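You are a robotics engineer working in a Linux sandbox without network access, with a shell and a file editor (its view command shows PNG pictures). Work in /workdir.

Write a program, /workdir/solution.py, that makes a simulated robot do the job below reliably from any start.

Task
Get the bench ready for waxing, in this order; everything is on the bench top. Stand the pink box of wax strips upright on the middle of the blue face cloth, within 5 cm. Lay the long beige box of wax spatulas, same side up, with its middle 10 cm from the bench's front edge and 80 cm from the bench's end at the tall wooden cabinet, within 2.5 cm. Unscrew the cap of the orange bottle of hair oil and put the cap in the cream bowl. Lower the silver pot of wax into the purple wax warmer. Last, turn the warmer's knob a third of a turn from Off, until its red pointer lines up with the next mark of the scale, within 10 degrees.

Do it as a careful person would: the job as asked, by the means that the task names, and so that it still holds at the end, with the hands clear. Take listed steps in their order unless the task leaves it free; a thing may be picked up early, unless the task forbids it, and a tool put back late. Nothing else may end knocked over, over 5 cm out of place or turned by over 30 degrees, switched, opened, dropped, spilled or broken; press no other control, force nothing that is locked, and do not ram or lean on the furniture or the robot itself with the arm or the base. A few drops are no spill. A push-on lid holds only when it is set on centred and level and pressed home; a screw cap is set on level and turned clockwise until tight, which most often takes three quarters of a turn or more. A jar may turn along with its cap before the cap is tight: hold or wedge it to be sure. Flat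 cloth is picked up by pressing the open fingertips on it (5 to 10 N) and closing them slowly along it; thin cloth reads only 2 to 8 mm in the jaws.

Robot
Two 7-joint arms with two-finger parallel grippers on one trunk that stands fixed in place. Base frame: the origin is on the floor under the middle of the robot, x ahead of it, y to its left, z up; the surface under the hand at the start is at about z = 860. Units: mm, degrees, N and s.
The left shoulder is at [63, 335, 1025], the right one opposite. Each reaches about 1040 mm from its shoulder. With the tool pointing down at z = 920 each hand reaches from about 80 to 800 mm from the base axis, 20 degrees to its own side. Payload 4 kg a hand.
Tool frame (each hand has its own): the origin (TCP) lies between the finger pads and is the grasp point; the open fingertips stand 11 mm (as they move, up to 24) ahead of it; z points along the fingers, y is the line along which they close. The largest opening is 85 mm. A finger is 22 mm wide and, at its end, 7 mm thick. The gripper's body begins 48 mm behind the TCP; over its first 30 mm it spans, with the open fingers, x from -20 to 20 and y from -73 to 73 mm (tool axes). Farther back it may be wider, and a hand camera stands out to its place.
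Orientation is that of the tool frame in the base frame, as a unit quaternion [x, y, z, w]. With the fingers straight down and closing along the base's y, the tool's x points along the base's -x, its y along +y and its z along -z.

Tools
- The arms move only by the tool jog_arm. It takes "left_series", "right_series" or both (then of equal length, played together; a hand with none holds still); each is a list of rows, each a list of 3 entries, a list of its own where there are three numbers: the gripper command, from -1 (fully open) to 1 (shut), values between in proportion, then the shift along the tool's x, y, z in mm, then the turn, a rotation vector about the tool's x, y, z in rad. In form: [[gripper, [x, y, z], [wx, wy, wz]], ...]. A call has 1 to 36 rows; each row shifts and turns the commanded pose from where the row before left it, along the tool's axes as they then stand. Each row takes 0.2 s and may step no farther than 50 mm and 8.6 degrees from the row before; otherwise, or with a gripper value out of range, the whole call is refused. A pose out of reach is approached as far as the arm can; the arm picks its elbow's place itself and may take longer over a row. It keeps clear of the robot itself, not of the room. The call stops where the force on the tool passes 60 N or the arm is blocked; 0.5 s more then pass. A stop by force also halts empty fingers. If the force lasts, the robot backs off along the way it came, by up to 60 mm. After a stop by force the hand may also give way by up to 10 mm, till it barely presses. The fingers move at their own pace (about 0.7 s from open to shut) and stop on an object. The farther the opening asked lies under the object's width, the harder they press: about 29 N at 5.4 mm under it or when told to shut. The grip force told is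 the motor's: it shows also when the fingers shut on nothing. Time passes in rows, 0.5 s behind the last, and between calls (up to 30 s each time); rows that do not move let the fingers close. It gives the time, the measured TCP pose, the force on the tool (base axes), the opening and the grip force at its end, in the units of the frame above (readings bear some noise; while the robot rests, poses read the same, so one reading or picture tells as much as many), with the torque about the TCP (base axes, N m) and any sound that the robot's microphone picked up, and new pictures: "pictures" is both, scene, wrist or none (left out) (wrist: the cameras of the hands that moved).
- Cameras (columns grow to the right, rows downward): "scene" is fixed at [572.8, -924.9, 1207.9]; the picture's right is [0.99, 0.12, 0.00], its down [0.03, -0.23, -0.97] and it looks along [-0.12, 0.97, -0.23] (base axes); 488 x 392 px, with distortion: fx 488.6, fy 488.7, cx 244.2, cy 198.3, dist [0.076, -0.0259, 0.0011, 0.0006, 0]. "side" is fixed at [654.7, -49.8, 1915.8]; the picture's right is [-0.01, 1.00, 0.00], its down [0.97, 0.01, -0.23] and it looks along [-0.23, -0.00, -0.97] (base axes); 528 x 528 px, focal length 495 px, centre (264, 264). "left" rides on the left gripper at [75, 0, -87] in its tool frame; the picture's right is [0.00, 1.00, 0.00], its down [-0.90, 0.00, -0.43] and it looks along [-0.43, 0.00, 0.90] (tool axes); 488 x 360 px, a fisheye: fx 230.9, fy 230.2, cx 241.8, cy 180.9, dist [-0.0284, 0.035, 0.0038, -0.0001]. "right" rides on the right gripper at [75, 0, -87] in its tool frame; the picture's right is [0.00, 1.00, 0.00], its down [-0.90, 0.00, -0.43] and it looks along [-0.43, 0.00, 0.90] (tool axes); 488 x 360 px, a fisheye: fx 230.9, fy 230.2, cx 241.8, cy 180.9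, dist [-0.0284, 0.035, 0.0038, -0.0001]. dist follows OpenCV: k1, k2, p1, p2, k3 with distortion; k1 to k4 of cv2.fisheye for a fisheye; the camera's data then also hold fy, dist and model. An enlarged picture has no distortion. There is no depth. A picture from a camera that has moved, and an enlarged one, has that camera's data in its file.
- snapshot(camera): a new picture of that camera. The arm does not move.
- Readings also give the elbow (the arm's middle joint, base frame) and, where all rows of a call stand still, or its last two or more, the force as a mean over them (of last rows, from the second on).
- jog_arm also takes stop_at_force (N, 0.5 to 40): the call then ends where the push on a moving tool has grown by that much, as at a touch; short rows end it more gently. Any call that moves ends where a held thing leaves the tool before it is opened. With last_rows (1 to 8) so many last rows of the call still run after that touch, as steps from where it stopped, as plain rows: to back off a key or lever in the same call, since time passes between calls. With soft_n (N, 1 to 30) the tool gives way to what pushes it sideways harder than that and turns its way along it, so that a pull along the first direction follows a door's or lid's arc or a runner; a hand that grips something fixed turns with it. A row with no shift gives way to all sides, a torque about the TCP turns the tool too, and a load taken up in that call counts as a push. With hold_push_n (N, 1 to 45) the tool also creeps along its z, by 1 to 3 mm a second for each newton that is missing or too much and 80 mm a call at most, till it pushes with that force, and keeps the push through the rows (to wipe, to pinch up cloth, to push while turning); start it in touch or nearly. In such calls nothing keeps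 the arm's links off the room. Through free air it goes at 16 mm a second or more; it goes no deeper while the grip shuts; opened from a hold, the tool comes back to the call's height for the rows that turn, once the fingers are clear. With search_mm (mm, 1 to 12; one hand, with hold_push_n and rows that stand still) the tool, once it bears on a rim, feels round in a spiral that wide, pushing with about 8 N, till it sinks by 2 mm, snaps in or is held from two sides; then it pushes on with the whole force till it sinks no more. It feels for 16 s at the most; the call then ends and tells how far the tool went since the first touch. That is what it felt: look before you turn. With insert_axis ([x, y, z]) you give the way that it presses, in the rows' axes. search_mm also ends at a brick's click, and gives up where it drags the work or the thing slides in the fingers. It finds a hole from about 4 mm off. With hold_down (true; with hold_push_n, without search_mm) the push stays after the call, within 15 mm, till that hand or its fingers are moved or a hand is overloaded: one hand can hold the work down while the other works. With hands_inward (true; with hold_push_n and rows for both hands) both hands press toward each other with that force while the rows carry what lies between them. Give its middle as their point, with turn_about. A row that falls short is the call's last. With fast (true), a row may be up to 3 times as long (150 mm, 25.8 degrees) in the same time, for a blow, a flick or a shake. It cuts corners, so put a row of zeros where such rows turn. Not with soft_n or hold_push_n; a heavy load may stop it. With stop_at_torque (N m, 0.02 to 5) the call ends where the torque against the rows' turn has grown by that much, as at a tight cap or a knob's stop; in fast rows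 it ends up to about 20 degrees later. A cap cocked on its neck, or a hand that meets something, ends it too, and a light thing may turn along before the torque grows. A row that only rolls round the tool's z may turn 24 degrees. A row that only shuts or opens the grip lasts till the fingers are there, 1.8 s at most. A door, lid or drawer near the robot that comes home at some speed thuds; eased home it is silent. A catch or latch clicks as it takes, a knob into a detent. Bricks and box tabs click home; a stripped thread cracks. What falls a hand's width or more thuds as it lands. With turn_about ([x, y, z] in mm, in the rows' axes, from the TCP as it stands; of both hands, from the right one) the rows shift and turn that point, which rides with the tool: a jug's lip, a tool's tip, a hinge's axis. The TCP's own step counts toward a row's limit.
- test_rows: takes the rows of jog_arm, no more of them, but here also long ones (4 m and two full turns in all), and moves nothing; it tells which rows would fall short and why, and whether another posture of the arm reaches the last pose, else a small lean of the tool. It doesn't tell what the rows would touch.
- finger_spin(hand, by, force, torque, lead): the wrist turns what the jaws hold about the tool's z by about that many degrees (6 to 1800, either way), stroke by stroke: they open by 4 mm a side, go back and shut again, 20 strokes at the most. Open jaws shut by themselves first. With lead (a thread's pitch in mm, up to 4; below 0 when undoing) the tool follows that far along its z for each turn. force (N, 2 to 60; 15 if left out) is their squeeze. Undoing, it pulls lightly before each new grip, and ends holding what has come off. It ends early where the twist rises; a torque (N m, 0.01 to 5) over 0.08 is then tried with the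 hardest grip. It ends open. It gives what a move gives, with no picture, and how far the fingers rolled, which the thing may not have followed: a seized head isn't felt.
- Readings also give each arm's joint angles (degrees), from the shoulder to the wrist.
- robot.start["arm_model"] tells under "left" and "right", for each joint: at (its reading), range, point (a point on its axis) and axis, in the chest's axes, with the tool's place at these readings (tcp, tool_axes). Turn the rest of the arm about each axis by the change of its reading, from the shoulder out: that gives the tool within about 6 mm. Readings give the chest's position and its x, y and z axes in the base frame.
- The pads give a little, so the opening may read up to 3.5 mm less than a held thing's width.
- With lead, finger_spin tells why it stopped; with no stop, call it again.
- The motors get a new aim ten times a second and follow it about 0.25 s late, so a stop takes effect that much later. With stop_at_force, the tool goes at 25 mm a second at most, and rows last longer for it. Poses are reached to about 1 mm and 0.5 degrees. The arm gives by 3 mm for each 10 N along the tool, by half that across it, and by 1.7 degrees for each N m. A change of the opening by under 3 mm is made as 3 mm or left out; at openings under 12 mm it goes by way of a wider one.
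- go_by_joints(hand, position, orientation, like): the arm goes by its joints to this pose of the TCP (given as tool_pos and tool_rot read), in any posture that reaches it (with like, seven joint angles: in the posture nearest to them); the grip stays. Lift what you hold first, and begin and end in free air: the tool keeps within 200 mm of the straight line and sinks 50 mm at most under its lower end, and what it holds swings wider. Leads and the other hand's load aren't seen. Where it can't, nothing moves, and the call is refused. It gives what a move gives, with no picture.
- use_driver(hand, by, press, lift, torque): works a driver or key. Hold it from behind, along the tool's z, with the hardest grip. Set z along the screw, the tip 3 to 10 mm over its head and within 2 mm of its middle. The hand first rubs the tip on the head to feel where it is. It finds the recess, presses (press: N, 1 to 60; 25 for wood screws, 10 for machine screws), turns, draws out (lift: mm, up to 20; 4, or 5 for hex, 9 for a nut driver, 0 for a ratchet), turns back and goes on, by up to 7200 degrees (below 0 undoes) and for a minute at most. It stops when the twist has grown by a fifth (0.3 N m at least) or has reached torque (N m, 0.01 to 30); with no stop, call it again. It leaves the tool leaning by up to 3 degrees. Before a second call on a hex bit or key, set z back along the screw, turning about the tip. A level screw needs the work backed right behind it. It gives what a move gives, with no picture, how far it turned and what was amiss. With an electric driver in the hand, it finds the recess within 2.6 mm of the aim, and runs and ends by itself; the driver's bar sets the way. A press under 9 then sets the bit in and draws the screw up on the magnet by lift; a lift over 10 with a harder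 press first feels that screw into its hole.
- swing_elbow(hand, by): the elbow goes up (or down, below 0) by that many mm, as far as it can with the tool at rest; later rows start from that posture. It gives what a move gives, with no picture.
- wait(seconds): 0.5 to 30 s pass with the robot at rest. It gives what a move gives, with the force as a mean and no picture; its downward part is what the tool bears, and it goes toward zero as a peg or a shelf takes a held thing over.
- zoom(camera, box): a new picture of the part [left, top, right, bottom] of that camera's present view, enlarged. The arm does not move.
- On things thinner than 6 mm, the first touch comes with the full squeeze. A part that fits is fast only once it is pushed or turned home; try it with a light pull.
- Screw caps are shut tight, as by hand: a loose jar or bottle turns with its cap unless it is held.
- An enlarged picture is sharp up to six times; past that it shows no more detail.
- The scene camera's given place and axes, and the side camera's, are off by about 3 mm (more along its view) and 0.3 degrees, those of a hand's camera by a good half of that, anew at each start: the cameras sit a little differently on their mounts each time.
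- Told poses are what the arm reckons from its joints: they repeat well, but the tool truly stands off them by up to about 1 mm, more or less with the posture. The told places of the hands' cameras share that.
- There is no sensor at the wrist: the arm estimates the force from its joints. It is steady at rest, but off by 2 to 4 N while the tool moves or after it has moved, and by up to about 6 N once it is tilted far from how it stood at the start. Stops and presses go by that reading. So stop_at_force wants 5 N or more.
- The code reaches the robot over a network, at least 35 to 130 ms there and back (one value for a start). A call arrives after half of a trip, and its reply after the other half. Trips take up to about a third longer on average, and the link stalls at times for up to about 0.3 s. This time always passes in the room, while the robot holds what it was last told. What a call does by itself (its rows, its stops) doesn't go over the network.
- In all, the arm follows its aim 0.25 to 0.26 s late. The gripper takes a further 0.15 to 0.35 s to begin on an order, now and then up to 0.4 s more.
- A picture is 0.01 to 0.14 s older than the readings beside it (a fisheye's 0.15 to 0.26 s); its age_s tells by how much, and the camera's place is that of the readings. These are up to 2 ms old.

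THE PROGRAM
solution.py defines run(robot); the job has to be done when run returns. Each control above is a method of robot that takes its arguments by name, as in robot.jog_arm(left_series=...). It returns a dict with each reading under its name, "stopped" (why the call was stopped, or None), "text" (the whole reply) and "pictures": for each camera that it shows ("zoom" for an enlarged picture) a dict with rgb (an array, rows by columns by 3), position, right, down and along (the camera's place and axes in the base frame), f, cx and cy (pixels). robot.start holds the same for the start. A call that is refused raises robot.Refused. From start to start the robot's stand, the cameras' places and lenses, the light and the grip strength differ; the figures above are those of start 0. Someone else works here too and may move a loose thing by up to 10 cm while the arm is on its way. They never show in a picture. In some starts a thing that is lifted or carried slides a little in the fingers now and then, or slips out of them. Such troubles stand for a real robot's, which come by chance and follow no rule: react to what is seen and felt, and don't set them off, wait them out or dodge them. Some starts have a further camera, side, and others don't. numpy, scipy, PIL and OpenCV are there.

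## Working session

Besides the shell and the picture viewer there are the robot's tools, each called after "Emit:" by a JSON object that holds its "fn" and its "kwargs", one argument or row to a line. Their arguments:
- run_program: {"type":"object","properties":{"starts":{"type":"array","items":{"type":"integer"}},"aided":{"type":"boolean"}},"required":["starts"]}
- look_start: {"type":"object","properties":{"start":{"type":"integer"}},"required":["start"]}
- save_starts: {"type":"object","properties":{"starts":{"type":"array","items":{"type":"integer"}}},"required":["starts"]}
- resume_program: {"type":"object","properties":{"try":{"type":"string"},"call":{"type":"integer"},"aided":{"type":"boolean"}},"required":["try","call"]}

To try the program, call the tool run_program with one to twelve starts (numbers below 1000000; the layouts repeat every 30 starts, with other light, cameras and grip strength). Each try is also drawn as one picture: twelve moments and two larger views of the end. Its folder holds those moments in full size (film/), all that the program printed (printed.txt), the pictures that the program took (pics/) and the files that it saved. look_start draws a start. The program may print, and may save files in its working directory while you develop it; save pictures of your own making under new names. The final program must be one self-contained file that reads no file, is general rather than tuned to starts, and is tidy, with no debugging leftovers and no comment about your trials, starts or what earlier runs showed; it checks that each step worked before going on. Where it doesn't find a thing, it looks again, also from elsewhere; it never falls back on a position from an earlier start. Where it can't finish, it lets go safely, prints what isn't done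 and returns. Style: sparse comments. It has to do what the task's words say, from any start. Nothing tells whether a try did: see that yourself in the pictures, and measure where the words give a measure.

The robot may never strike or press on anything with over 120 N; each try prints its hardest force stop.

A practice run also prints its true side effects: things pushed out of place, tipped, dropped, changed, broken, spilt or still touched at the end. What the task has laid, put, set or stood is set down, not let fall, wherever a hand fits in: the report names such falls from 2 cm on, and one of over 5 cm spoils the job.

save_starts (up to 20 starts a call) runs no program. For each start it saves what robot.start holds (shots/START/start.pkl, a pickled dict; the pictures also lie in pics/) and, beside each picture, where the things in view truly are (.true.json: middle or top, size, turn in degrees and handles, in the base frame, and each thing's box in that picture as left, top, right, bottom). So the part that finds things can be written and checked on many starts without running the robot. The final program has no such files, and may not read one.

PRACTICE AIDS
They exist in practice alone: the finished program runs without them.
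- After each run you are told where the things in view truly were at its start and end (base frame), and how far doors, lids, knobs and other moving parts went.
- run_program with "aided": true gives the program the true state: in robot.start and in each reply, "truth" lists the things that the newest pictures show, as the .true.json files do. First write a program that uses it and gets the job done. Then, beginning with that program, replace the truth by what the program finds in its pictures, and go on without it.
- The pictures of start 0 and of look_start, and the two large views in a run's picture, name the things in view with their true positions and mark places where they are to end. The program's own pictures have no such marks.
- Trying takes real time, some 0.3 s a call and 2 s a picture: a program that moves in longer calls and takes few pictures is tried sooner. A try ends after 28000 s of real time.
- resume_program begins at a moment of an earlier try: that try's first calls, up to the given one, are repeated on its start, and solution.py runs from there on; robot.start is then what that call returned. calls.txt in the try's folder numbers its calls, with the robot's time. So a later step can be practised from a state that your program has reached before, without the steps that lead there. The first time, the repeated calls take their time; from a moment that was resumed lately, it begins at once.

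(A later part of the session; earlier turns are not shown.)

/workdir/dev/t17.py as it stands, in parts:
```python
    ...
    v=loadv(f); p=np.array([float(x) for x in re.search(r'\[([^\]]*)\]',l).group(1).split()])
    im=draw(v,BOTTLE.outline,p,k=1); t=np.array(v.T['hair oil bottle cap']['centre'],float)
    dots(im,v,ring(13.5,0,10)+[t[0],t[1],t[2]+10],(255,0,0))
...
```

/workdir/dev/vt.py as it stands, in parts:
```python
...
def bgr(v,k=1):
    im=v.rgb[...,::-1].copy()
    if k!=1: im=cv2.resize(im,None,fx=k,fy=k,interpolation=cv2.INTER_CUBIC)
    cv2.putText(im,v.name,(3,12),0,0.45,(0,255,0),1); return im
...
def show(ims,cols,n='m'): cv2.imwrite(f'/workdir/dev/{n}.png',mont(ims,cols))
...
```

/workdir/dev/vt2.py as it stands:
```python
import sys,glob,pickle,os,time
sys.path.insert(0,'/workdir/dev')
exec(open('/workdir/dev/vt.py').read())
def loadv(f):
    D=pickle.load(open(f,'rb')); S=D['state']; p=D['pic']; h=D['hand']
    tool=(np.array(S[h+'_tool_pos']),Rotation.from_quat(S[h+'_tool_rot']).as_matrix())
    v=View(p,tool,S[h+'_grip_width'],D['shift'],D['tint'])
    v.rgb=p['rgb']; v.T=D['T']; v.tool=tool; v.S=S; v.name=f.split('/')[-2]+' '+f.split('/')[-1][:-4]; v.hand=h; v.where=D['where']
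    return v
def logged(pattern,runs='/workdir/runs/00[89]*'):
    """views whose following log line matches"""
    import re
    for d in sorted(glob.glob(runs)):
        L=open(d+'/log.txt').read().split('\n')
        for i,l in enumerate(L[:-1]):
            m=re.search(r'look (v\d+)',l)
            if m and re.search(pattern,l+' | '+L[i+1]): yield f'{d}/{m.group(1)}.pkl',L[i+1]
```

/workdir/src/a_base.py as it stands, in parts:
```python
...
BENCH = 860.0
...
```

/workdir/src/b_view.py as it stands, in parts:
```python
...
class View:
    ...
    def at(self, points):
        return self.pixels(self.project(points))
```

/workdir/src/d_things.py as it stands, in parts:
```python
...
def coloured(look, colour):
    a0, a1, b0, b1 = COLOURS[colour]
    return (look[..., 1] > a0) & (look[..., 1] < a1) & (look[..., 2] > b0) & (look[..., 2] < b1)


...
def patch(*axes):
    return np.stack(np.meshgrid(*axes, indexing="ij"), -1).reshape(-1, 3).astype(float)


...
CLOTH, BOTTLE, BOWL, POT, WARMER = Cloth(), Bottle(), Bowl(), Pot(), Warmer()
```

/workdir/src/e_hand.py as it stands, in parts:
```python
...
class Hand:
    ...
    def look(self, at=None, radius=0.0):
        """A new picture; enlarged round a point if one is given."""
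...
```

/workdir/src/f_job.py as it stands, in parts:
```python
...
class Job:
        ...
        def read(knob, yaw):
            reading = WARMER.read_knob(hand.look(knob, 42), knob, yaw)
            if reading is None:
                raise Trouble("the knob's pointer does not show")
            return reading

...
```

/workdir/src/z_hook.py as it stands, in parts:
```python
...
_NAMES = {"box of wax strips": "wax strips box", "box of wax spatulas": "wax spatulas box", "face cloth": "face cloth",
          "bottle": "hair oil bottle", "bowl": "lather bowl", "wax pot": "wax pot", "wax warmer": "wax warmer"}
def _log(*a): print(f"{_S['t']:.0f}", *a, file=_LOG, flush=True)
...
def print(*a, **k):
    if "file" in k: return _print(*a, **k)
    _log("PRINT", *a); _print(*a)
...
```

```bash
cd /workdir && grep -n "pick_up\|loose_cap" runs/012_start22/log.txt | cut -c1-150 | head -24; cat > dev/t20.py <<'E'
exec(open('/workdir/dev/vt2.py').read())
ims=[]
for f,l in list(logged(r'pick_up_cap','/workdir/runs/012_start22'))[:9]:
    v=loadv(f); im=bgr(v); im[v.look[...,4]<0.5]//=2; ims.append(im)
show(ims,3)
E
python3 dev/t20.py
```

```text
117:181     loose_cap [ 590.7 -269.9  872. ] 
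118:182 rise<pick_up_cap<attempt r [ 499.9 -399.1 1130.9] F [-0.8  1.3  0.6] w 48.4 0.1 J [ -6  18   5  69  -2  93 -92]
119:186 pick_up_cap<attempt<open_bottle r [ 591.6 -270.  1129.1] F [-1.3 -0.1 -2. ] w 48.4 0.1 J [ -4  17 -15  75   6  69 -11]
120:189 pick_up_cap<attempt<open_bottle r [ 594.9 -269.5  986.7] F [0.  1.  0.3] w 48.4 0.2 J [  1  46 -12  50   6  98 -10]
121:189   look v024 r pick_up_cap<attempt<open_bottle
122:189     loose_cap None 
134:206     loose_cap [ 590.7 -270.2  872. ] 
135:208 rise<pick_up_cap<attempt r [ 501.4 -399.6 1130.7] F [-0.1  1.1 -2.5] w 48.4 0.1 J [ -1  18  12  69  -4  93 -91]
136:212 pick_up_cap<attempt<open_bottle r [ 590.4 -268.9 1130.8] F [-1.8 -1.3 -0.7] w 48.4 0.1 J [ 0 16 -8 76  2 68 -8]
137:214 pick_up_cap<attempt<open_bottle r [ 594.6 -270.8  985.2] F [0.  1.5 0.4] w 48.4 0.1 J [  3  52  -6  40   2 109  -8]
138:214   look v026 r pick_up_cap<attempt<open_bottle
139:214     loose_cap None 
150:229     loose_cap [ 589.9 -269.8  872. ] 
151:230 rise<pick_up_cap<attempt r [ 502.1 -399.4 1131.2] F [0.1 1.  0.3] w 48.4 0.1 J [-14  19  -8  68   2  93 -95]
152:233 pick_up_cap<attempt<open_bottle r [ 590.2 -269.3 1128.9] F [-1.   0.  -0.9] w 48.4 0.0 J [-11  18 -24  76   9  69 -44]
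153:236 pick_up_cap<attempt<open_bottle r [ 594.8 -270.1  986.6] F [-0.2  3.6  0.6] w 48.4 0.0 J [ -1  53 -21  40  12 109 -42]
154:236   look v028 r pick_up_cap<attempt<open_bottle
155:236     loose_cap [ 589.  -268.2  872. ] 
156:237 pick_up_cap<attempt<open_bottle r [ 593.9 -268.7  930.4] F [0.4 2.1 0. ] w 48.4 0.0 J [ -2  54 -20  48  12 100 -43]
157:237   look v029 r pick_up_cap<attempt<open_bottle
158:237     loose_cap None 
169:252     loose_cap [ 590.7 -269.4  872. ] 
170:254 rise<pick_up_cap<attempt r [ 500.1 -399.3 1130.3] F [0.9 0.8 1.7] w 48.4 0.1 J [-21  19 -19  69   6  93 -99]
171:259 pick_up_cap<attempt<open_bottle r [ 590.8 -269.2 1129.4] F [ 0.7  1.1 -0.9] w 48.4 0.0 J [-25  22 -48  74  21  72   9]
```

View /workdir/dev/m.png

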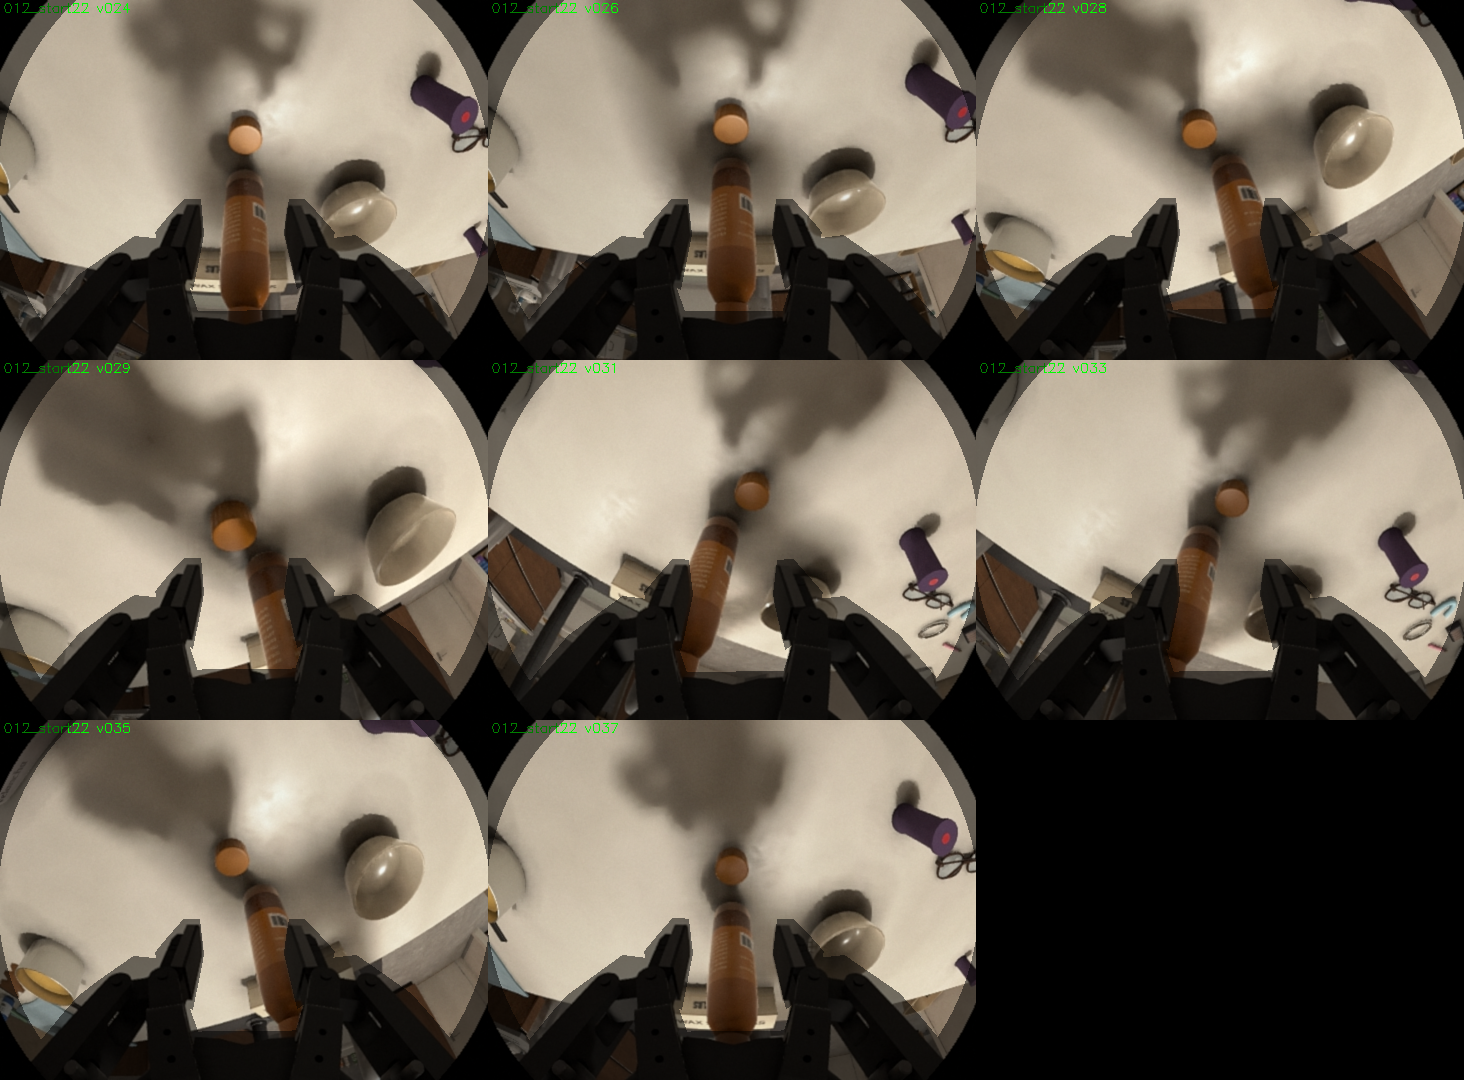

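```bash
cd /workdir && cat > dev/t21.py <<'E'
exec(open('/workdir/dev/vt2.py').read())
def blobs(view,bottle,near=None):
    centre, reach = ((500, -100), (330, 700)) if near is None else (near, (110, 110))
    xs, ys = [np.arange(c - r, c + r, 1.5) for c, r in zip(centre, reach)]
    plan = patch(xs, ys, [BENCH + 12]).reshape(len(xs), -1, 3); out=[]
    look, seen = view.at(plan)
    ray = view.eye - plan
    along = np.sum((bottle[:2] - plan[..., :2]) * ray[..., :2], -1) / (np.sum(ray[..., :2] ** 2, -1) + 1)
    closest = plan + np.clip(along, 0, BOTTLE.height / ray[..., 2])[..., None] * ray
    hidden = np.linalg.norm(closest[..., :2] - bottle[:2], axis=-1) < 23
    _, labels, stats, _ = cv2.connectedComponentsWithStats(np.uint8(seen & ~hidden & coloured(look, "amber")))
    for i in np.flatnonzero((stats[:, 4] * 2.25 > 300) & (stats[:, 2:4].max(1) * 1.5 < 70)):
        blob = labels == i
        whole = seen[cv2.dilate(np.uint8(blob), np.ones((5, 5))) > 0].all()
        out.append((plan[blob].mean(0)[:2].round(), int(stats[i,4]*2.25), int(stats[i,2:4].max()*1.5), bool(whole), round(coloured(look[blob], "orange").mean(),2), np.median(look[blob],0)[1:3]))
    return out
for runs in ('/workdir/runs/012_start2[234]','/workdir/runs/011_start2[0-6]','/workdir/runs/010_start2[04]'):
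  for f,l in logged(r'pick_up_cap|search<attempt<open|see_bowl<attempt',runs):
    v=loadv(f); b=np.array(v.T['hair oil bottle']['centre'],float); c=np.array(v.T['hair oil bottle cap']['centre'],float)
    for o in blobs(v,b): print(v.name,v.where[:8],'CAP' if np.linalg.norm(o[0]-c[:2])<15 and c[2]<885 else '---',*o)
E
python3 dev/t21.py | cut -c1-120
```

```text
012_start22 v023 see_bowl CAP [ 591. -270.] 1129 42 True 0.7 [ 0.38 -0.72]
012_start22 v023 see_bowl --- [ 814. -437.] 1309 57 True 0.0 [ 0.17 -0.2 ]
012_start22 v023 see_bowl --- [ 818. -508.] 906 54 True 0.0 [ 0.15 -0.2 ]
012_start22 v024 pick_up_ --- [ 262. -695.] 488 36 True 0.0 [ 0.14 -0.2 ]
012_start22 v024 pick_up_ --- [531. 125.] 931 58 False 0.04 [ 0.19 -0.5 ]
012_start22 v024 pick_up_ CAP [ 590. -269.] 981 43 True 0.06 [ 0.24 -0.26]
012_start22 v025 see_bowl CAP [ 591. -270.] 1143 42 True 0.71 [ 0.38 -0.71]
012_start22 v025 see_bowl --- [ 815. -438.] 1309 57 True 0.0 [ 0.17 -0.21]
012_start22 v025 see_bowl --- [ 819. -509.] 852 52 True 0.0 [ 0.15 -0.19]
012_start22 v026 pick_up_ --- [223. 117.] 317 48 False 0.0 [ 0.24 -0.19]
012_start22 v026 pick_up_ --- [518. 134.] 546 52 False 0.04 [ 0.2  -0.48]
012_start22 v026 pick_up_ CAP [ 588. -270.] 1089 43 True 0.09 [ 0.28 -0.35]
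012_start22 v027 see_bowl CAP [ 590. -270.] 1149 42 True 0.71 [ 0.38 -0.71]
012_start22 v027 see_bowl --- [ 814. -438.] 1437 60 True 0.0 [ 0.16 -0.21]
012_start22 v027 see_bowl --- [ 818. -509.] 947 54 True 0.0 [ 0.15 -0.2 ]
012_start22 v028 pick_up_ CAP [ 589. -268.] 1077 42 True 0.5 [ 0.35 -0.5 ]
012_start22 v029 pick_up_ --- [ 238. -665.] 735 49 False 0.0 [ 0.18 -0.18]
012_start22 v029 pick_up_ --- [ 290. -118.] 666 37 False 0.0 [ 0.23 -0.21]
012_start22 v029 pick_up_ CAP [ 586. -270.] 1374 67 True 0.5 [ 0.36 -0.5 ]
012_start22 v030 see_bowl CAP [ 591. -269.] 1165 42 True 0.7 [ 0.37 -0.7 ]
012_start22 v030 see_bowl --- [ 815. -438.] 1293 55 True 0.0 [ 0.17 -0.21]
012_start22 v030 see_bowl --- [ 819. -510.] 882 52 True 0.0 [ 0.15 -0.19]
012_start22 v031 pick_up_ --- [188. 146.] 1307 52 True 0.0 [ 0.27 -0.22]
012_start22 v031 pick_up_ CAP [ 590. -270.] 1041 42 True 0.35 [ 0.34 -0.43]
012_start22 v032 see_bowl CAP [ 590. -270.] 1156 42 True 0.7 [ 0.37 -0.68]
012_start22 v032 see_bowl --- [ 815. -437.] 1260 57 True 0.0 [ 0.17 -0.21]
012_start22 v032 see_bowl --- [ 817. -508.] 976 51 True 0.0 [ 0.15 -0.19]
012_start22 v033 pick_up_ --- [181. 154.] 562 33 True 0.0 [ 0.26 -0.23]
012_start22 v033 pick_up_ CAP [ 590. -270.] 965 40 True 0.06 [ 0.3  -0.31]
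012_start22 v034 see_bowl CAP [ 590. -270.] 1136 42 True 0.71 [ 0.37 -0.7 ]
012_start22 v034 see_bowl --- [ 815. -438.] 1368 57 True 0.0 [ 0.16 -0.2 ]
012_start22 v034 see_bowl --- [ 818. -510.] 963 55 True 0.0 [ 0.15 -0.19]
012_start22 v035 pick_up_ CAP [ 590. -270.] 987 40 True 0.3 [ 0.34 -0.44]
012_start22 v036 see_bowl CAP [ 590. -270.] 1163 43 True 0.7 [ 0.37 -0.71]
012_start22 v036 see_bowl --- [ 815. -438.] 1282 57 True 0.0 [ 0.17 -0.2 ]
012_start22 v036 see_bowl --- [ 818. -509.] 798 52 True 0.0 [ 0.15 -0.2 ]
012_start22 v037 pick_up_ --- [ 264. -751.] 983 51 True 0.0 [ 0.15 -0.2 ]
012_start22 v037 pick_up_ --- [538. 121.] 1228 63 False 0.02 [ 0.19 -0.5 ]
012_start22 v037 pick_up_ CAP [ 590. -268.] 940 40 True 0.21 [ 0.33 -0.37]
012_start23 v023 see_bowl CAP [ 587. -269.] 1098 40 True 0.68 [ 0.38 -0.67]
012_start23 v023 see_bowl --- [ 818. -386.] 936 54 True 0.0 [ 0.16 -0.2 ]
012_start23 v024 pick_up_ CAP [ 585. -268.] 895 34 True 0.55 [ 0.34 -0.52]
012_start23 v024 pick_up_ --- [619. 583.] 353 40 False 0.0 [ 0.19 -0.21]
012_start23 v025 pick_up_ CAP [ 586. -269.] 1008 37 True 0.79 [ 0.37 -0.65]
012_start23 v025 pick_up_ --- [625. 309.] 850 67 False 0.0 [ 0.15 -0.29]
012_start23 v028 see_bowl CAP [ 503. -353.] 900 36 True 0.57 [ 0.34 -0.55]
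012_start23 v028 see_bowl --- [ 817. -385.] 990 54 True 0.0 [ 0.16 -0.21]
012_start24 v023 see_bowl CAP [ 558. -297.] 1122 45 True 0.68 [ 0.4  -0.74]
012_start24 v023 see_bowl --- [ 816. -507.] 1127 57 True 0.0 [ 0.15 -0.2 ]
012_start24 v023 see_bowl --- [ 815. -436.] 1399 58 True 0.0 [ 0.17 -0.21]
012_start24 v024 pick_up_ CAP [ 558. -300.] 1100 45 True 0.72 [ 0.39 -0.62]
012_start24 v025 pick_up_ --- [ 438. -395.] 517 63 True 0.0 [ 0.15 -0.2 ]
012_start24 v025 pick_up_ CAP [ 559. -300.] 1217 48 True 0.71 [ 0.39 -0.63]
012_start24 v025 pick_up_ --- [620. 573.] 452 63 True 0.0 [ 0.17 -0.18]
012_start24 v028 see_bowl CAP [ 499. -409.] 911 34 True 0.23 [ 0.33 -0.38]
012_start24 v028 see_bowl --- [ 814. -437.] 1341 57 True 0.0 [ 0.17 -0.21]
012_start24 v028 see_bowl --- [ 817. -510.] 990 54 True 0.0 [ 0.15 -0.19]
011_start20 v027 see_bowl --- [ 817. -435.] 1041 54 True 0.0 [ 0.16 -0.21]
011_start20 v027 see_bowl --- [ 818. -506.] 758 45 True 0.0 [ 0.15 -0.19]
011_start20 v028 search<a --- [ 820. -435.] 906 60 True 0.0 [ 0.16 -0.2 ]
011_start20 v028 search<a --- [ 823. -512.] 326 36 True 0.0 [ 0.14 -0.19]
011_start20 v029 search<a --- [ 821. -433.] 897 66 True 0.0 [ 0.15 -0.19]
011_start20 v030 search<a --- [ 824. -432.] 317 40 False 0.0 [ 0.15 -0.18]
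011_start20 v031 search<a --- [ 823. -469.] 407 39 True 0.0 [ 0.15 -0.17]
011_start20 v032 search<a --- [590. 550.] 852 54 False 0.0 [ 0.24 -0.23]
011_start20 v036 search<a --- [ 818. -437.] 922 49 True 0.0 [ 0.16 -0.2 ]
011_start20 v036 search<a --- [ 823. -512.] 553 52 True 0.0 [ 0.15 -0.19]
011_start20 v037 search<a --- [ 819. -434.] 954 55 True 0.0 [ 0.16 -0.2 ]
011_start20 v037 search<a --- [ 823. -507.] 551 48 True 0.0 [ 0.15 -0.2 ]
011_start20 v038 search<a --- [ 824. -433.] 623 67 True 0.0 [ 0.15 -0.19]
011_start20 v040 search<a --- [ 821. -426.] 472 36 True 0.0 [ 0.16 -0.19]
011_start20 v041 search<a --- [ 824. -422.] 308 34 True 0.0 [ 0.15 -0.19]
011_start20 v053 see_bowl CAP [ 501. -401.] 945 36 True 0.58 [ 0.33 -0.57]
011_start20 v053 see_bowl --- [ 816. -436.] 1199 55 True 0.0 [ 0.17 -0.21]
011_start20 v053 see_bowl --- [ 818. -506.] 864 52 True 0.0 [ 0.15 -0.19]
011_start21 v023 see_bowl --- [ 487. -238.] 974 39 True 0.71 [ 0.4  -0.71]
011_start21 v023 see_bowl --- [ 817. -386.] 1111 57 True 0.0 [ 0.16 -0.19]
011_start21 v023 see_bowl --- [ 819. -459.] 834 52 True 0.0 [ 0.15 -0.19]
011_start21 v024 pick_up_ --- [ 487. -238.] 1136 48 True 0.62 [ 0.44 -0.6 ]
011_start21 v024 pick_up_ --- [580. 591.] 832 49 True 0.0 [ 0.21 -0.28]
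011_start21 v024 pick_up_ --- [ 807. -453.] 1739 57 True 0.0 [ 0.16 -0.2 ]
011_start21 v024 pick_up_ --- [ 811. -398.] 1309 48 False 0.0 [ 0.16 -0.2 ]
011_start21 v025 pick_up_ --- [ 488. -238.] 1275 52 True 0.64 [ 0.42 -0.58]
011_start21 v025 pick_up_ --- [ 806. -427.] 427 40 False 0.0 [ 0.14 -0.18]
011_start21 v028 see_bowl CAP [ 499. -354.] 929 36 True 0.31 [ 0.35 -0.43]
011_start21 v028 see_bowl --- [ 816. -386.] 1291 60 True 0.0 [ 0.17 -0.2 ]
011_start21 v028 see_bowl --- [ 819. -460.] 956 57 True 0.0 [ 0.15 -0.19]
011_start22 v023 see_bowl CAP [ 590. -270.] 1149 42 True 0.71 [ 0.38 -0.72]
011_start22 v023 see_bowl --- [ 815. -437.] 1343 55 True 0.0 [ 0.17 -0.21]
011_start22 v023 see_bowl --- [ 820. -507.] 767 52 True 0.0 [ 0.15 -0.2 ]
011_start22 v024 see_bowl CAP [ 591. -270.] 1156 43 True 0.7 [ 0.38 -0.72]
011_start22 v024 see_bowl --- [ 815. -437.] 1248 57 True 0.0 [ 0.17 -0.21]
011_start22 v024 see_bowl --- [ 818. -507.] 832 52 True 0.0 [ 0.15 -0.19]
011_start22 v025 see_bowl CAP [ 591. -271.] 1143 42 True 0.71 [ 0.39 -0.73]
011_start22 v025 see_bowl --- [ 816. -437.] 1248 57 True 0.0 [ 0.17 -0.21]
011_start22 v025 see_bowl --- [ 818. -508.] 873 49 True 0.0 [ 0.15 -0.19]
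011_start22 v026 see_bowl CAP [ 590. -271.] 1152 42 True 0.7 [ 0.38 -0.7 ]
011_start22 v026 see_bowl --- [ 815. -438.] 1347 57 True 0.0 [ 0.17 -0.21]
011_start22 v026 see_bowl --- [ 817. -508.] 974 52 True 0.0 [ 0.15 -0.19]
011_start22 v027 see_bowl CAP [ 591. -270.] 1149 42 True 0.71 [ 0.38 -0.71]
011_start22 v027 see_bowl --- [ 815. -437.] 1273 57 True 0.0 [ 0.17 -0.2 ]
011_start22 v027 see_bowl --- [ 819. -508.] 749 49 True 0.0 [ 0.15 -0.19]
011_start22 v028 see_bowl CAP [ 590. -270.] 1152 42 True 0.7 [ 0.38 -0.7 ]
011_start22 v028 see_bowl --- [ 815. -437.] 1361 60 True 0.0 [ 0.17 -0.21]
011_start22 v028 see_bowl --- [ 818. -508.] 891 52 True 0.0 [ 0.15 -0.2 ]
011_start22 v029 see_bowl CAP [ 591. -271.] 1152 42 True 0.7 [ 0.38 -0.72]
011_start22 v029 see_bowl --- [ 815. -438.] 1343 58 True 0.0 [ 0.17 -0.21]
011_start22 v029 see_bowl --- [ 818. -507.] 814 46 True 0.0 [ 0.15 -0.19]
011_start22 v030 pick_up_ --- [ 180. -790.] 411 24 True 0.0 [ 0.15 -0.21]
011_start22 v030 pick_up_ --- [ 254. -790.] 513 40 True 0.0 [ 0.15 -0.2 ]
011_start22 v030 pick_up_ CAP [ 589. -270.] 1014 42 True 0.01 [ 0.24 -0.26]
011_start23 v026 see_bowl CAP [ 560. -242.] 1084 42 True 0.68 [ 0.38 -0.7 ]
011_start23 v026 see_bowl --- [ 818. -386.] 985 54 True 0.0 [ 0.16 -0.2 ]
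011_start24 v023 see_bowl CAP [ 669. -416.] 951 43 True 0.68 [ 0.41 -0.73]
011_start24 v023 see_bowl --- [ 815. -436.] 1260 55 True 0.0 [ 0.16 -0.21]
011_start24 v023 see_bowl --- [ 818. -510.] 990 54 True 0.0 [ 0.15 -0.19]
011_start24 v024 see_bowl CAP [ 669. -416.] 920 43 True 0.68 [ 0.41 -0.72]
011_start24 v024 see_bowl --- [ 815. -437.] 1280 57 True 0.0 [ 0.17 -0.21]
011_start24 v024 see_bowl --- [ 817. -512.] 884 54 True 0.0 [ 0.15 -0.2 ]
011_start24 v025 see_bowl CAP [ 669. -417.] 933 43 True 0.68 [ 0.41 -0.72]
011_start24 v025 see_bowl --- [ 815. -437.] 1278 55 True 0.0 [ 0.17 -0.2 ]
011_start24 v025 see_bowl --- [ 818. -510.] 839 52 True 0.0 [ 0.15 -0.19]
011_start24 v026 see_bowl CAP [ 670. -417.] 956 43 True 0.67 [ 0.41 -0.72]
011_start24 v026 see_bowl --- [ 816. -437.] 1161 55 True 0.0 [ 0.17 -0.2 ]
011_start24 v026 see_bowl --- [ 820. -508.] 699 43 True 0.0 [ 0.15 -0.19]
011_start24 v027 see_bowl CAP [ 670. -416.] 918 42 True 0.68 [ 0.41 -0.71]
011_start24 v027 see_bowl --- [ 816. -437.] 1251 55 True 0.0 [ 0.17 -0.2 ]
011_start24 v027 see_bowl --- [ 819. -509.] 832 49 True 0.0 [ 0.15 -0.19]
011_start24 v028 see_bowl CAP [ 669. -417.] 906 43 True 0.7 [ 0.4  -0.71]
011_start24 v028 see_bowl --- [ 815. -437.] 1248 57 True 0.0 [ 0.17 -0.21]
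011_start24 v028 see_bowl --- [ 816. -511.] 974 48 True 0.0 [ 0.15 -0.19]
011_start24 v029 see_bowl CAP [ 670. -417.] 929 42 True 0.67 [ 0.4  -0.68]
011_start24 v029 see_bowl --- [ 815. -437.] 1275 55 True 0.0 [ 0.16 -0.21]
011_start24 v029 see_bowl --- [ 818. -508.] 785 51 True 0.0 [ 0.15 -0.19]
011_start26 v023 see_bowl CAP [ 498. -404.] 852 36 True 0.6 [ 0.36 -0.59]
011_start26 v023 see_bowl --- [ 816. -435.] 1122 54 True 0.0 [ 0.17 -0.2 ]
011_start26 v023 see_bowl --- [ 820. -506.] 767 48 True 0.0 [ 0.15 -0.19]
010_start20 v022 see_bowl --- [ 817. -435.] 1091 54 True 0.0 [ 0.17 -0.2 ]
010_start20 v022 see_bowl --- [ 818. -507.] 778 48 True 0.0 [ 0.15 -0.19]
010_start20 v023 search<a --- [ 821. -436.] 850 60 True 0.0 [ 0.16 -0.21]
010_start20 v023 search<a --- [ 822. -508.] 450 36 True 0.0 [ 0.15 -0.2 ]
010_start20 v024 search<a --- [ 823. -433.] 731 64 True 0.0 [ 0.15 -0.2 ]
010_start20 v025 search<a --- [ 824. -435.] 470 49 False 0.0 [ 0.15 -0.18]
010_start20 v026 search<a --- [ 823. -449.] 708 63 True 0.0 [ 0.15 -0.19]
010_start20 v027 search<a --- [590. 552.] 1091 55 False 0.0 [ 0.25 -0.23]
010_start20 v029 search<a --- [ 826. -462.] 312 58 True 0.0 [ 0.14 -0.17]
010_start20 v030 search<a --- [ 826. -466.] 303 54 True 0.0 [ 0.15 -0.17]
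010_start20 v031 search<a --- [267. 162.] 315 45 False 0.0 [ 0.15 -0.19]
010_start20 v031 search<a --- [ 817. -436.] 972 49 True 0.0 [ 0.16 -0.2 ]
010_start20 v031 search<a --- [ 823. -511.] 533 52 True 0.0 [ 0.15 -0.2 ]
010_start20 v032 search<a --- [ 819. -432.] 846 54 True 0.0 [ 0.16 -0.2 ]
010_start20 v032 search<a --- [ 823. -508.] 531 48 True 0.0 [ 0.15 -0.19]
010_start20 v033 search<a --- [ 823. -434.] 751 69 True 0.0 [ 0.15 -0.19]
010_start20 v035 search<a --- [ 822. -425.] 391 37 True 0.0 [ 0.15 -0.19]
010_start20 v036 search<a --- [ 823. -420.] 317 31 True 0.0 [ 0.15 -0.19]
010_start20 v045 see_bowl --- [ 817. -436.] 1093 52 True 0.0 [ 0.17 -0.21]
010_start20 v045 see_bowl --- [ 819. -506.] 688 48 True 0.0 [ 0.15 -0.19]
010_start20 v046 search<a --- [ 820. -436.] 906 61 True 0.0 [ 0.16 -0.2 ]
010_start20 v046 search<a --- [ 822. -508.] 459 37 True 0.0 [ 0.15 -0.2 ]
010_start20 v047 search<a --- [463. -44.] 2144 66 True 0.42 [ 0.39 -0.43]
010_start20 v047 search<a --- [ 821. -433.] 852 64 True 0.0 [ 0.15 -0.19]
010_start20 v050 search<a --- [465. -56.] 1269 63 False 0.45 [ 0.4  -0.44]
010_start20 v050 search<a --- [589. 552.] 1071 55 False 0.0 [ 0.25 -0.25]
010_start20 v051 search<a --- [459. -45.] 2016 60 True 0.47 [ 0.41 -0.47]
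010_start20 v053 search<a --- [468. -68.] 738 36 True 0.46 [ 0.39 -0.47]
010_start20 v054 search<a --- [ 818. -436.] 956 52 True 0.0 [ 0.16 -0.2 ]
010_start20 v054 search<a --- [ 820. -511.] 771 54 True 0.0 [ 0.15 -0.19]
010_start20 v055 search<a --- [ 820. -433.] 832 55 True 0.0 [ 0.16 -0.2 ]
010_start20 v055 search<a --- [ 825. -508.] 330 46 True 0.0 [ 0.15 -0.19]
010_start20 v056 search<a --- [464. -45.] 2124 66 True 0.45 [ 0.4  -0.45]
010_start20 v056 search<a --- [ 824. -434.] 492 64 True 0.0 [ 0.15 -0.19]
010_start20 v057 search<a --- [462. -50.] 1766 57 True 0.42 [ 0.38 -0.42]
010_start20 v058 search<a --- [ 822. -424.] 335 31 True 0.0 [ 0.16 -0.19]
010_start20 v075 see_bowl --- [465. -59.] 1653 51 False 0.3 [ 0.41 -0.46]
010_start20 v075 see_bowl --- [ 818. -436.] 999 52 True 0.0 [ 0.16 -0.2 ]
010_start20 v076 search<a --- [ 821. -435.] 855 58 True 0.0 [ 0.15 -0.2 ]
010_start20 v076 search<a --- [ 822. -509.] 488 37 True 0.0 [ 0.15 -0.2 ]
010_start20 v077 search<a --- [463. -44.] 2160 66 True 0.44 [ 0.4  -0.44]
010_start20 v077 search<a --- [577. 551.] 724 51 False 0.0 [ 0.25 -0.26]
010_start20 v077 search<a --- [ 821. -508.] 461 33 True 0.0 [ 0.15 -0.19]
010_start20 v077 search<a --- [ 821. -434.] 951 66 True 0.0 [ 0.15 -0.2 ]
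010_start20 v079 search<a --- [ 825. -444.] 438 55 True 0.0 [ 0.15 -0.19]
010_start20 v080 search<a --- [465. -57.] 1253 64 False 0.42 [ 0.39 -0.44]
010_start20 v080 search<a --- [590. 548.] 641 51 False 0.0 [ 0.24 -0.22]
010_start20 v081 search<a --- [459. -46.] 2040 60 True 0.48 [ 0.4  -0.47]
010_start20 v083 search<a --- [467. -68.] 720 36 True 0.46 [ 0.4  -0.47]
010_start20 v084 search<a --- [ 819. -437.] 787 48 True 0.0 [ 0.16 -0.19]
010_start20 v084 search<a --- [ 822. -515.] 490 49 True 0.0 [ 0.15 -0.19]
010_start20 v085 search<a --- [ 819. -432.] 913 54 True 0.0 [ 0.16 -0.2 ]
010_start20 v085 search<a --- [ 821. -505.] 643 48 True 0.0 [ 0.15 -0.19]
010_start20 v086 search<a --- [224. 444.] 576 57 True 0.0 [ 0.15 -0.2 ]
010_start20 v086 search<a --- [462. -45.] 2072 63 True 0.45 [ 0.4  -0.45]
010_start20 v087 search<a --- [224. 502.] 501 54 True 0.0 [ 0.15 -0.17]
010_start20 v087 search<a --- [461. -50.] 1786 57 True 0.42 [ 0.37 -0.42]
010_start20 v088 search<a --- [ 822. -425.] 378 39 True 0.0 [ 0.15 -0.19]
010_start20 v108 see_bowl --- [464. -58.] 1764 55 False 0.29 [ 0.4  -0.46]
010_start20 v108 see_bowl --- [ 816. -435.] 1147 55 True 0.0 [ 0.16 -0.2 ]
010_start20 v108 see_bowl --- [ 822. -502.] 463 40 False 0.0 [ 0.15 -0.19]
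010_start20 v109 search<a --- [214. 320.] 328 30 True 0.0 [ 0.15 -0.16]
010_start20 v109 search<a --- [ 819. -434.] 981 61 True 0.0 [ 0.16 -0.2 ]
010_start20 v109 search<a --- [ 822. -509.] 486 37 True 0.0 [ 0.15 -0.2 ]
010_start20 v110 search<a --- [463. -43.] 2126 66 True 0.43 [ 0.4  -0.43]
010_start20 v110 search<a --- [ 822. -432.] 807 64 True 0.0 [ 0.15 -0.2 ]
010_start20 v110 search<a --- [ 823. -506.] 308 28 True 0.0 [ 0.15 -0.19]
010_start20 v113 search<a --- [466. -54.] 1435 66 False 0.4 [ 0.39 -0.42]
010_start20 v113 search<a --- [591. 550.] 893 54 False 0.0 [ 0.24 -0.24]
010_start20 v114 search<a --- [459. -46.] 2052 61 True 0.46 [ 0.41 -0.47]
010_start20 v116 search<a --- [468. -67.] 717 39 True 0.46 [ 0.39 -0.47]
010_start20 v117 search<a --- [ 818. -437.] 915 49 True 0.0 [ 0.16 -0.2 ]
010_start20 v117 search<a --- [ 824. -511.] 441 49 True 0.0 [ 0.15 -0.2 ]
010_start20 v118 search<a --- [ 821. -431.] 749 55 True 0.0 [ 0.16 -0.2 ]
010_start20 v118 search<a --- [ 824. -508.] 452 46 True 0.0 [ 0.15 -0.19]
010_start20 v119 search<a --- [223. 448.] 508 54 True 0.0 [ 0.16 -0.18]
010_start20 v119 search<a --- [462. -45.] 2085 63 True 0.46 [ 0.4  -0.45]
010_start20 v119 search<a --- [ 824. -432.] 663 69 True 0.0 [ 0.15 -0.19]
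010_start20 v120 search<a --- [224. 500.] 522 48 True 0.0 [ 0.16 -0.2 ]
010_start20 v120 search<a --- [462. -50.] 1795 58 True 0.41 [ 0.37 -0.41]
010_start20 v121 search<a --- [ 821. -423.] 380 27 True 0.0 [ 0.16 -0.19]
010_start20 v122 search<a --- [ 823. -420.] 306 31 True 0.0 [ 0.15 -0.19]
010_start20 v141 see_bowl --- [465. -59.] 1602 49 False 0.29 [ 0.4  -0.45]
010_start20 v141 see_bowl --- [ 818. -434.] 940 54 True 0.0 [ 0.16 -0.21]
010_start20 v141 see_bowl --- [ 820. -505.] 447 36 False 0.0 [ 0.15 -0.18]
010_start20 v142 search<a --- [ 820. -434.] 900 61 True 0.0 [ 0.16 -0.2 ]
010_start20 v142 search<a --- [ 821. -508.] 515 36 True 0.0 [ 0.15 -0.19]
010_start20 v143 search<a --- [463. -44.] 2160 66 True 0.43 [ 0.4  -0.44]
010_start20 v143 search<a --- [ 823. -507.] 324 36 True 0.0 [ 0.14 -0.2 ]
010_start20 v143 search<a --- [ 822. -432.] 756 66 True 0.0 [ 0.15 -0.2 ]
010_start20 v145 search<a --- [ 825. -436.] 319 48 True 0.0 [ 0.15 -0.19]
010_start20 v146 search<a --- [466. -55.] 1377 66 False 0.42 [ 0.39 -0.43]
010_start20 v146 search<a --- [591. 553.] 891 54 False 0.0 [ 0.25 -0.24]
010_start20 v147 search<a --- [459. -46.] 2036 60 True 0.47 [ 0.41 -0.47]
010_start20 v149 search<a --- [468. -68.] 726 37 True 0.46 [ 0.4  -0.47]
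010_start20 v150 search<a --- [ 818. -436.] 895 49 True 0.0 [ 0.16 -0.2 ]
010_start20 v150 search<a --- [ 822. -513.] 560 51 True 0.0 [ 0.15 -0.19]
010_start20 v151 search<a --- [ 820. -431.] 837 55 True 0.0 [ 0.16 -0.2 ]
010_start20 v151 search<a --- [ 820. -506.] 594 40 True 0.0 [ 0.15 -0.19]
010_start20 v152 search<a --- [221. 452.] 342 42 True 0.0 [ 0.15 -0.19]
010_start20 v152 search<a --- [461. -46.] 2085 63 True 0.45 [ 0.4  -0.44]
010_start20 v153 search<a --- [221. 509.] 463 54 True 0.0 [ 0.15 -0.18]
010_start20 v153 search<a --- [462. -50.] 1775 58 True 0.42 [ 0.37 -0.42]
010_start20 v174 see_bowl --- [464. -55.] 1883 58 False 0.33 [ 0.4  -0.47]
010_start20 v174 see_bowl --- [ 819. -504.] 533 34 True 0.0 [ 0.15 -0.18]
010_start20 v174 see_bowl --- [ 818. -435.] 1010 55 True 0.0 [ 0.16 -0.2 ]
010_start20 v175 search<a --- [209. 338.] 468 51 True 0.0 [ 0.14 -0.16]
010_start20 v175 search<a --- [ 821. -434.] 891 60 True 0.0 [ 0.16 -0.2 ]
010_start20 v175 search<a --- [ 822. -507.] 508 40 True 0.0 [ 0.15 -0.2 ]
010_start20 v176 search<a --- [463. -44.] 2153 66 True 0.43 [ 0.4  -0.44]
010_start20 v176 search<a --- [578. 552.] 744 52 False 0.0 [ 0.25 -0.26]
010_start20 v176 search<a --- [ 821. -434.] 904 64 True 0.0 [ 0.16 -0.2 ]
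010_start20 v179 search<a --- [466. -55.] 1341 64 False 0.4 [ 0.39 -0.43]
010_start20 v179 search<a --- [590. 550.] 794 54 False 0.0 [ 0.25 -0.23]
010_start20 v180 search<a --- [459. -46.] 2052 61 True 0.48 [ 0.41 -0.48]
010_start20 v181 search<a --- [ 824. -465.] 308 31 True 0.0 [ 0.15 -0.18]
010_start20 v182 search<a --- [467. -68.] 715 36 True 0.45 [ 0.39 -0.46]
010_start20 v183 search<a --- [ 818. -437.] 915 51 True 0.0 [ 0.16 -0.2 ]
010_start20 v183 search<a --- [ 822. -514.] 573 51 True 0.0 [ 0.15 -0.19]
010_start20 v184 search<a --- [ 820. -432.] 852 55 True 0.0 [ 0.16 -0.2 ]
010_start20 v184 search<a --- [ 821. -507.] 598 48 True 0.0 [ 0.15 -0.18]
010_start20 v185 search<a --- [228. 441.] 452 43 True 0.0 [ 0.15 -0.17]
010_start20 v185 search<a --- [462. -46.] 2121 63 True 0.45 [ 0.4  -0.45]
010_start20 v186 search<a --- [223. 506.] 396 40 True 0.0 [ 0.15 -0.19]
010_start20 v186 search<a --- [461. -50.] 1802 58 True 0.41 [ 0.37 -0.41]
010_start20 v187 search<a --- [ 823. -425.] 312 30 True 0.0 [ 0.15 -0.19]
010_start20 v188 search<a --- [ 823. -422.] 326 31 True 0.0 [ 0.15 -0.19]
010_start20 v207 see_bowl --- [465. -57.] 1872 55 False 0.31 [ 0.4  -0.46]
010_start20 v207 see_bowl --- [ 817. -435.] 1048 54 True 0.0 [ 0.16 -0.2 ]
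010_start20 v208 search<a --- [ 821. -436.] 886 60 True 0.0 [ 0.16 -0.2 ]
010_start20 v208 search<a --- [ 820. -506.] 513 34 True 0.0 [ 0.15 -0.2 ]
010_start20 v209 search<a --- [463. -45.] 2187 67 True 0.43 [ 0.39 -0.45]
010_start20 v209 search<a --- [ 821. -503.] 312 30 True 0.0 [ 0.14 -0.18]
010_start20 v209 search<a --- [ 822. -435.] 805 64 True 0.0 [ 0.15 -0.19]
010_start20 v211 search<a --- [ 823. -463.] 420 40 True 0.0 [ 0.14 -0.19]
010_start20 v212 search<a --- [465. -55.] 1347 64 False 0.43 [ 0.39 -0.42]
010_start20 v212 search<a --- [589. 550.] 713 52 False 0.0 [ 0.24 -0.23]
010_start20 v213 search<a --- [459. -45.] 1995 60 True 0.46 [ 0.41 -0.46]
010_start20 v215 search<a --- [468. -68.] 735 36 True 0.46 [ 0.39 -0.47]
010_start20 v216 search<a --- [ 817. -437.] 969 51 True 0.0 [ 0.16 -0.19]
010_start20 v216 search<a --- [ 822. -513.] 616 52 True 0.0 [ 0.15 -0.2 ]
010_start20 v217 search<a --- [ 819. -433.] 839 54 True 0.0 [ 0.16 -0.19]
010_start20 v217 search<a --- [ 822. -507.] 513 45 True 0.0 [ 0.15 -0.19]
010_start20 v218 search<a --- [225. 445.] 540 45 True 0.0 [ 0.15 -0.18]
010_start20 v218 search<a --- [463. -44.] 2058 63 True 0.44 [ 0.4  -0.44]
010_start20 v218 search<a --- [ 824. -432.] 630 69 True 0.0 [ 0.15 -0.19]
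010_start20 v219 search<a --- [222. 509.] 450 48 True 0.0 [ 0.16 -0.18]
010_start20 v219 search<a --- [461. -50.] 1761 57 True 0.4 [ 0.37 -0.41]
010_start20 v220 search<a --- [ 822. -424.] 369 33 True 0.0 [ 0.15 -0.19]
010_start24 v022 see_bowl CAP [ 566. -265.] 713 39 True 0.39 [ 0.34 -0.45]
010_start24 v022 see_bowl --- [ 815. -437.] 1300 55 True 0.0 [ 0.16 -0.21]
010_start24 v022 see_bowl --- [ 819. -511.] 834 52 True 0.0 [ 0.15 -0.2 ]
010_start24 v023 search<a --- [ 817. -440.] 1291 64 True 0.0 [ 0.16 -0.2 ]
010_start24 v023 search<a --- [ 820. -514.] 625 43 True 0.0 [ 0.15 -0.2 ]
010_start24 v024 search<a --- [ 819. -438.] 1149 69 True 0.0 [ 0.16 -0.2 ]
010_start24 v025 search<a --- [ 537. -380.] 321 48 True 0.0 [ 0.17 -0.21]
010_start24 v025 search<a CAP [ 562. -267.] 963 52 True 0.01 [ 0.36 -0.33]
010_start24 v026 search<a CAP [ 564. -269.] 792 48 True 0.19 [ 0.38 -0.41]
010_start24 v027 search<a --- [ 823. -427.] 447 40 True 0.0 [ 0.15 -0.19]
010_start24 v028 search<a CAP [ 564. -265.] 542 28 True 0.52 [ 0.41 -0.51]
010_start24 v029 see_bowl CAP [ 566. -265.] 738 39 True 0.39 [ 0.34 -0.43]
010_start24 v029 see_bowl --- [ 816. -437.] 1206 55 True 0.0 [ 0.17 -0.2 ]
010_start24 v029 see_bowl --- [ 818. -510.] 967 49 True 0.0 [ 0.15 -0.19]
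010_start24 v030 search<a CAP [ 564. -269.] 933 46 True 0.27 [ 0.37 -0.42]
010_start24 v031 search<a CAP [ 564. -266.] 850 39 True 0.52 [ 0.41 -0.51]
010_start24 v032 see_bowl CAP [ 566. -265.] 724 39 True 0.38 [ 0.33 -0.44]
010_start24 v032 see_bowl --- [ 815. -438.] 1320 57 True 0.0 [ 0.17 -0.2 ]
010_start24 v032 see_bowl --- [ 817. -509.] 990 48 True 0.0 [ 0.15 -0.2 ]
010_start24 v033 search<a CAP [ 566. -270.] 535 33 True 0.26 [ 0.29 -0.34]
010_start24 v033 search<a --- [ 817. -441.] 1134 58 True 0.0 [ 0.16 -0.21]
010_start24 v033 search<a --- [ 822. -513.] 726 63 True 0.0 [ 0.15 -0.2 ]
010_start24 v035 search<a CAP [ 567. -260.] 348 28 True 0.5 [ 0.39 -0.5 ]
010_start24 v036 search<a CAP [ 566. -264.] 589 33 True 0.5 [ 0.39 -0.5 ]
010_start24 v037 search<a CAP [ 566. -269.] 666 31 True 0.45 [ 0.37 -0.45]
010_start24 v037 search<a --- [ 822. -435.] 459 40 True 0.0 [ 0.16 -0.19]
010_start24 v038 search<a --- [ 822. -429.] 594 49 True 0.0 [ 0.16 -0.19]
010_start24 v039 search<a --- [ 819. -439.] 1147 64 True 0.0 [ 0.16 -0.21]
010_start24 v039 search<a --- [ 819. -514.] 697 40 True 0.0 [ 0.15 -0.2 ]
010_start24 v040 search<a --- [ 823. -513.] 310 30 True 0.0 [ 0.15 -0.2 ]
010_start24 v041 search<a --- [ 538. -381.] 342 49 True 0.0 [ 0.17 -0.2 ]
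010_start24 v041 search<a CAP [ 562. -266.] 996 54 True 0.11 [ 0.35 -0.37]
010_start24 v041 search<a --- [ 823. -432.] 362 36 False 0.0 [ 0.16 -0.19]
010_start24 v042 search<a CAP [ 565. -271.] 794 48 True 0.41 [ 0.39 -0.47]
010_start24 v043 search<a --- [588. 544.] 1280 57 False 0.0 [ 0.24 -0.23]
010_start24 v044 search<a CAP [ 565. -265.] 603 28 True 0.65 [ 0.41 -0.64]
010_start24 v045 see_bowl CAP [ 567. -265.] 758 39 True 0.41 [ 0.35 -0.47]
010_start24 v045 see_bowl --- [ 815. -437.] 1221 51 True 0.0 [ 0.17 -0.2 ]
010_start24 v045 see_bowl --- [ 817. -509.] 900 51 True 0.0 [ 0.15 -0.19]
010_start24 v046 search<a CAP [ 563. -267.] 922 45 True 0.43 [ 0.39 -0.47]
010_start24 v047 search<a CAP [ 564. -267.] 805 39 True 0.49 [ 0.42 -0.5 ]
010_start24 v048 search<a CAP [ 567. -271.] 571 34 True 0.25 [ 0.29 -0.32]
010_start24 v048 search<a --- [ 816. -442.] 1163 54 True 0.0 [ 0.16 -0.2 ]
010_start24 v048 search<a --- [ 823. -513.] 684 60 True 0.0 [ 0.15 -0.19]
010_start24 v051 search<a --- [224. 492.] 348 46 True 0.0 [ 0.16 -0.17]
010_start24 v051 search<a CAP [ 565. -263.] 596 34 True 0.55 [ 0.4  -0.54]
010_start24 v052 see_bowl CAP [ 566. -266.] 738 40 True 0.38 [ 0.34 -0.44]
010_start24 v052 see_bowl --- [ 815. -438.] 1336 57 True 0.0 [ 0.17 -0.2 ]
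010_start24 v052 see_bowl --- [ 818. -518.] 510 30 True 0.0 [ 0.15 -0.2 ]
010_start24 v053 search<a CAP [ 564. -267.] 596 30 True 0.47 [ 0.37 -0.46]
010_start24 v054 search<a CAP [ 569. -265.] 317 24 True 0.48 [ 0.35 -0.48]
010_start24 v054 search<a --- [ 823. -430.] 483 46 True 0.0 [ 0.15 -0.19]
010_start24 v055 search<a --- [ 819. -439.] 1165 66 True 0.0 [ 0.16 -0.21]
010_start24 v055 search<a --- [ 821. -514.] 528 39 True 0.0 [ 0.15 -0.2 ]
010_start24 v056 search<a --- [ 818. -507.] 517 34 True 0.0 [ 0.15 -0.19]
010_start24 v057 search<a CAP [ 555. -263.] 1176 69 True 0.06 [ 0.33 -0.33]
010_start24 v057 search<a --- [ 537. -381.] 328 45 True 0.0 [ 0.17 -0.2 ]
010_start24 v058 search<a CAP [ 564. -270.] 771 49 True 0.27 [ 0.38 -0.43]
010_start24 v059 search<a --- [588. 539.] 1192 57 False 0.0 [ 0.24 -0.24]
010_start24 v060 search<a CAP [ 565. -266.] 587 30 True 0.57 [ 0.41 -0.55]
010_start24 v061 see_bowl CAP [ 566. -265.] 740 39 True 0.41 [ 0.34 -0.45]
010_start24 v061 see_bowl --- [ 815. -437.] 1314 55 True 0.0 [ 0.16 -0.21]
010_start24 v061 see_bowl --- [ 818. -509.] 956 52 True 0.0 [ 0.15 -0.19]
010_start24 v062 search<a CAP [ 563. -267.] 920 45 True 0.38 [ 0.39 -0.46]
010_start24 v063 search<a CAP [ 564. -268.] 810 40 True 0.47 [ 0.39 -0.48]
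010_start24 v064 search<a CAP [ 567. -271.] 573 33 True 0.25 [ 0.28 -0.31]
010_start24 v064 search<a --- [ 816. -442.] 1140 55 True 0.0 [ 0.17 -0.2 ]
010_start24 v064 search<a --- [ 821. -513.] 778 57 True 0.0 [ 0.15 -0.2 ]
010_start24 v067 search<a --- [227. 502.] 418 34 True 0.0 [ 0.15 -0.17]
010_start24 v067 search<a CAP [ 566. -263.] 594 33 True 0.56 [ 0.41 -0.57]
010_start24 v068 see_bowl CAP [ 566. -265.] 724 39 True 0.38 [ 0.34 -0.43]
010_start24 v068 see_bowl --- [ 815. -438.] 1338 55 True 0.0 [ 0.16 -0.2 ]
010_start24 v068 see_bowl --- [ 818. -508.] 967 52 True 0.0 [ 0.15 -0.19]
010_start24 v069 search<a CAP [ 564. -265.] 528 28 True 0.49 [ 0.37 -0.49]
010_start24 v070 search<a CAP [ 569. -265.] 326 25 True 0.48 [ 0.34 -0.47]
010_start24 v070 search<a --- [ 822. -426.] 378 28 True 0.0 [ 0.15 -0.19]
```

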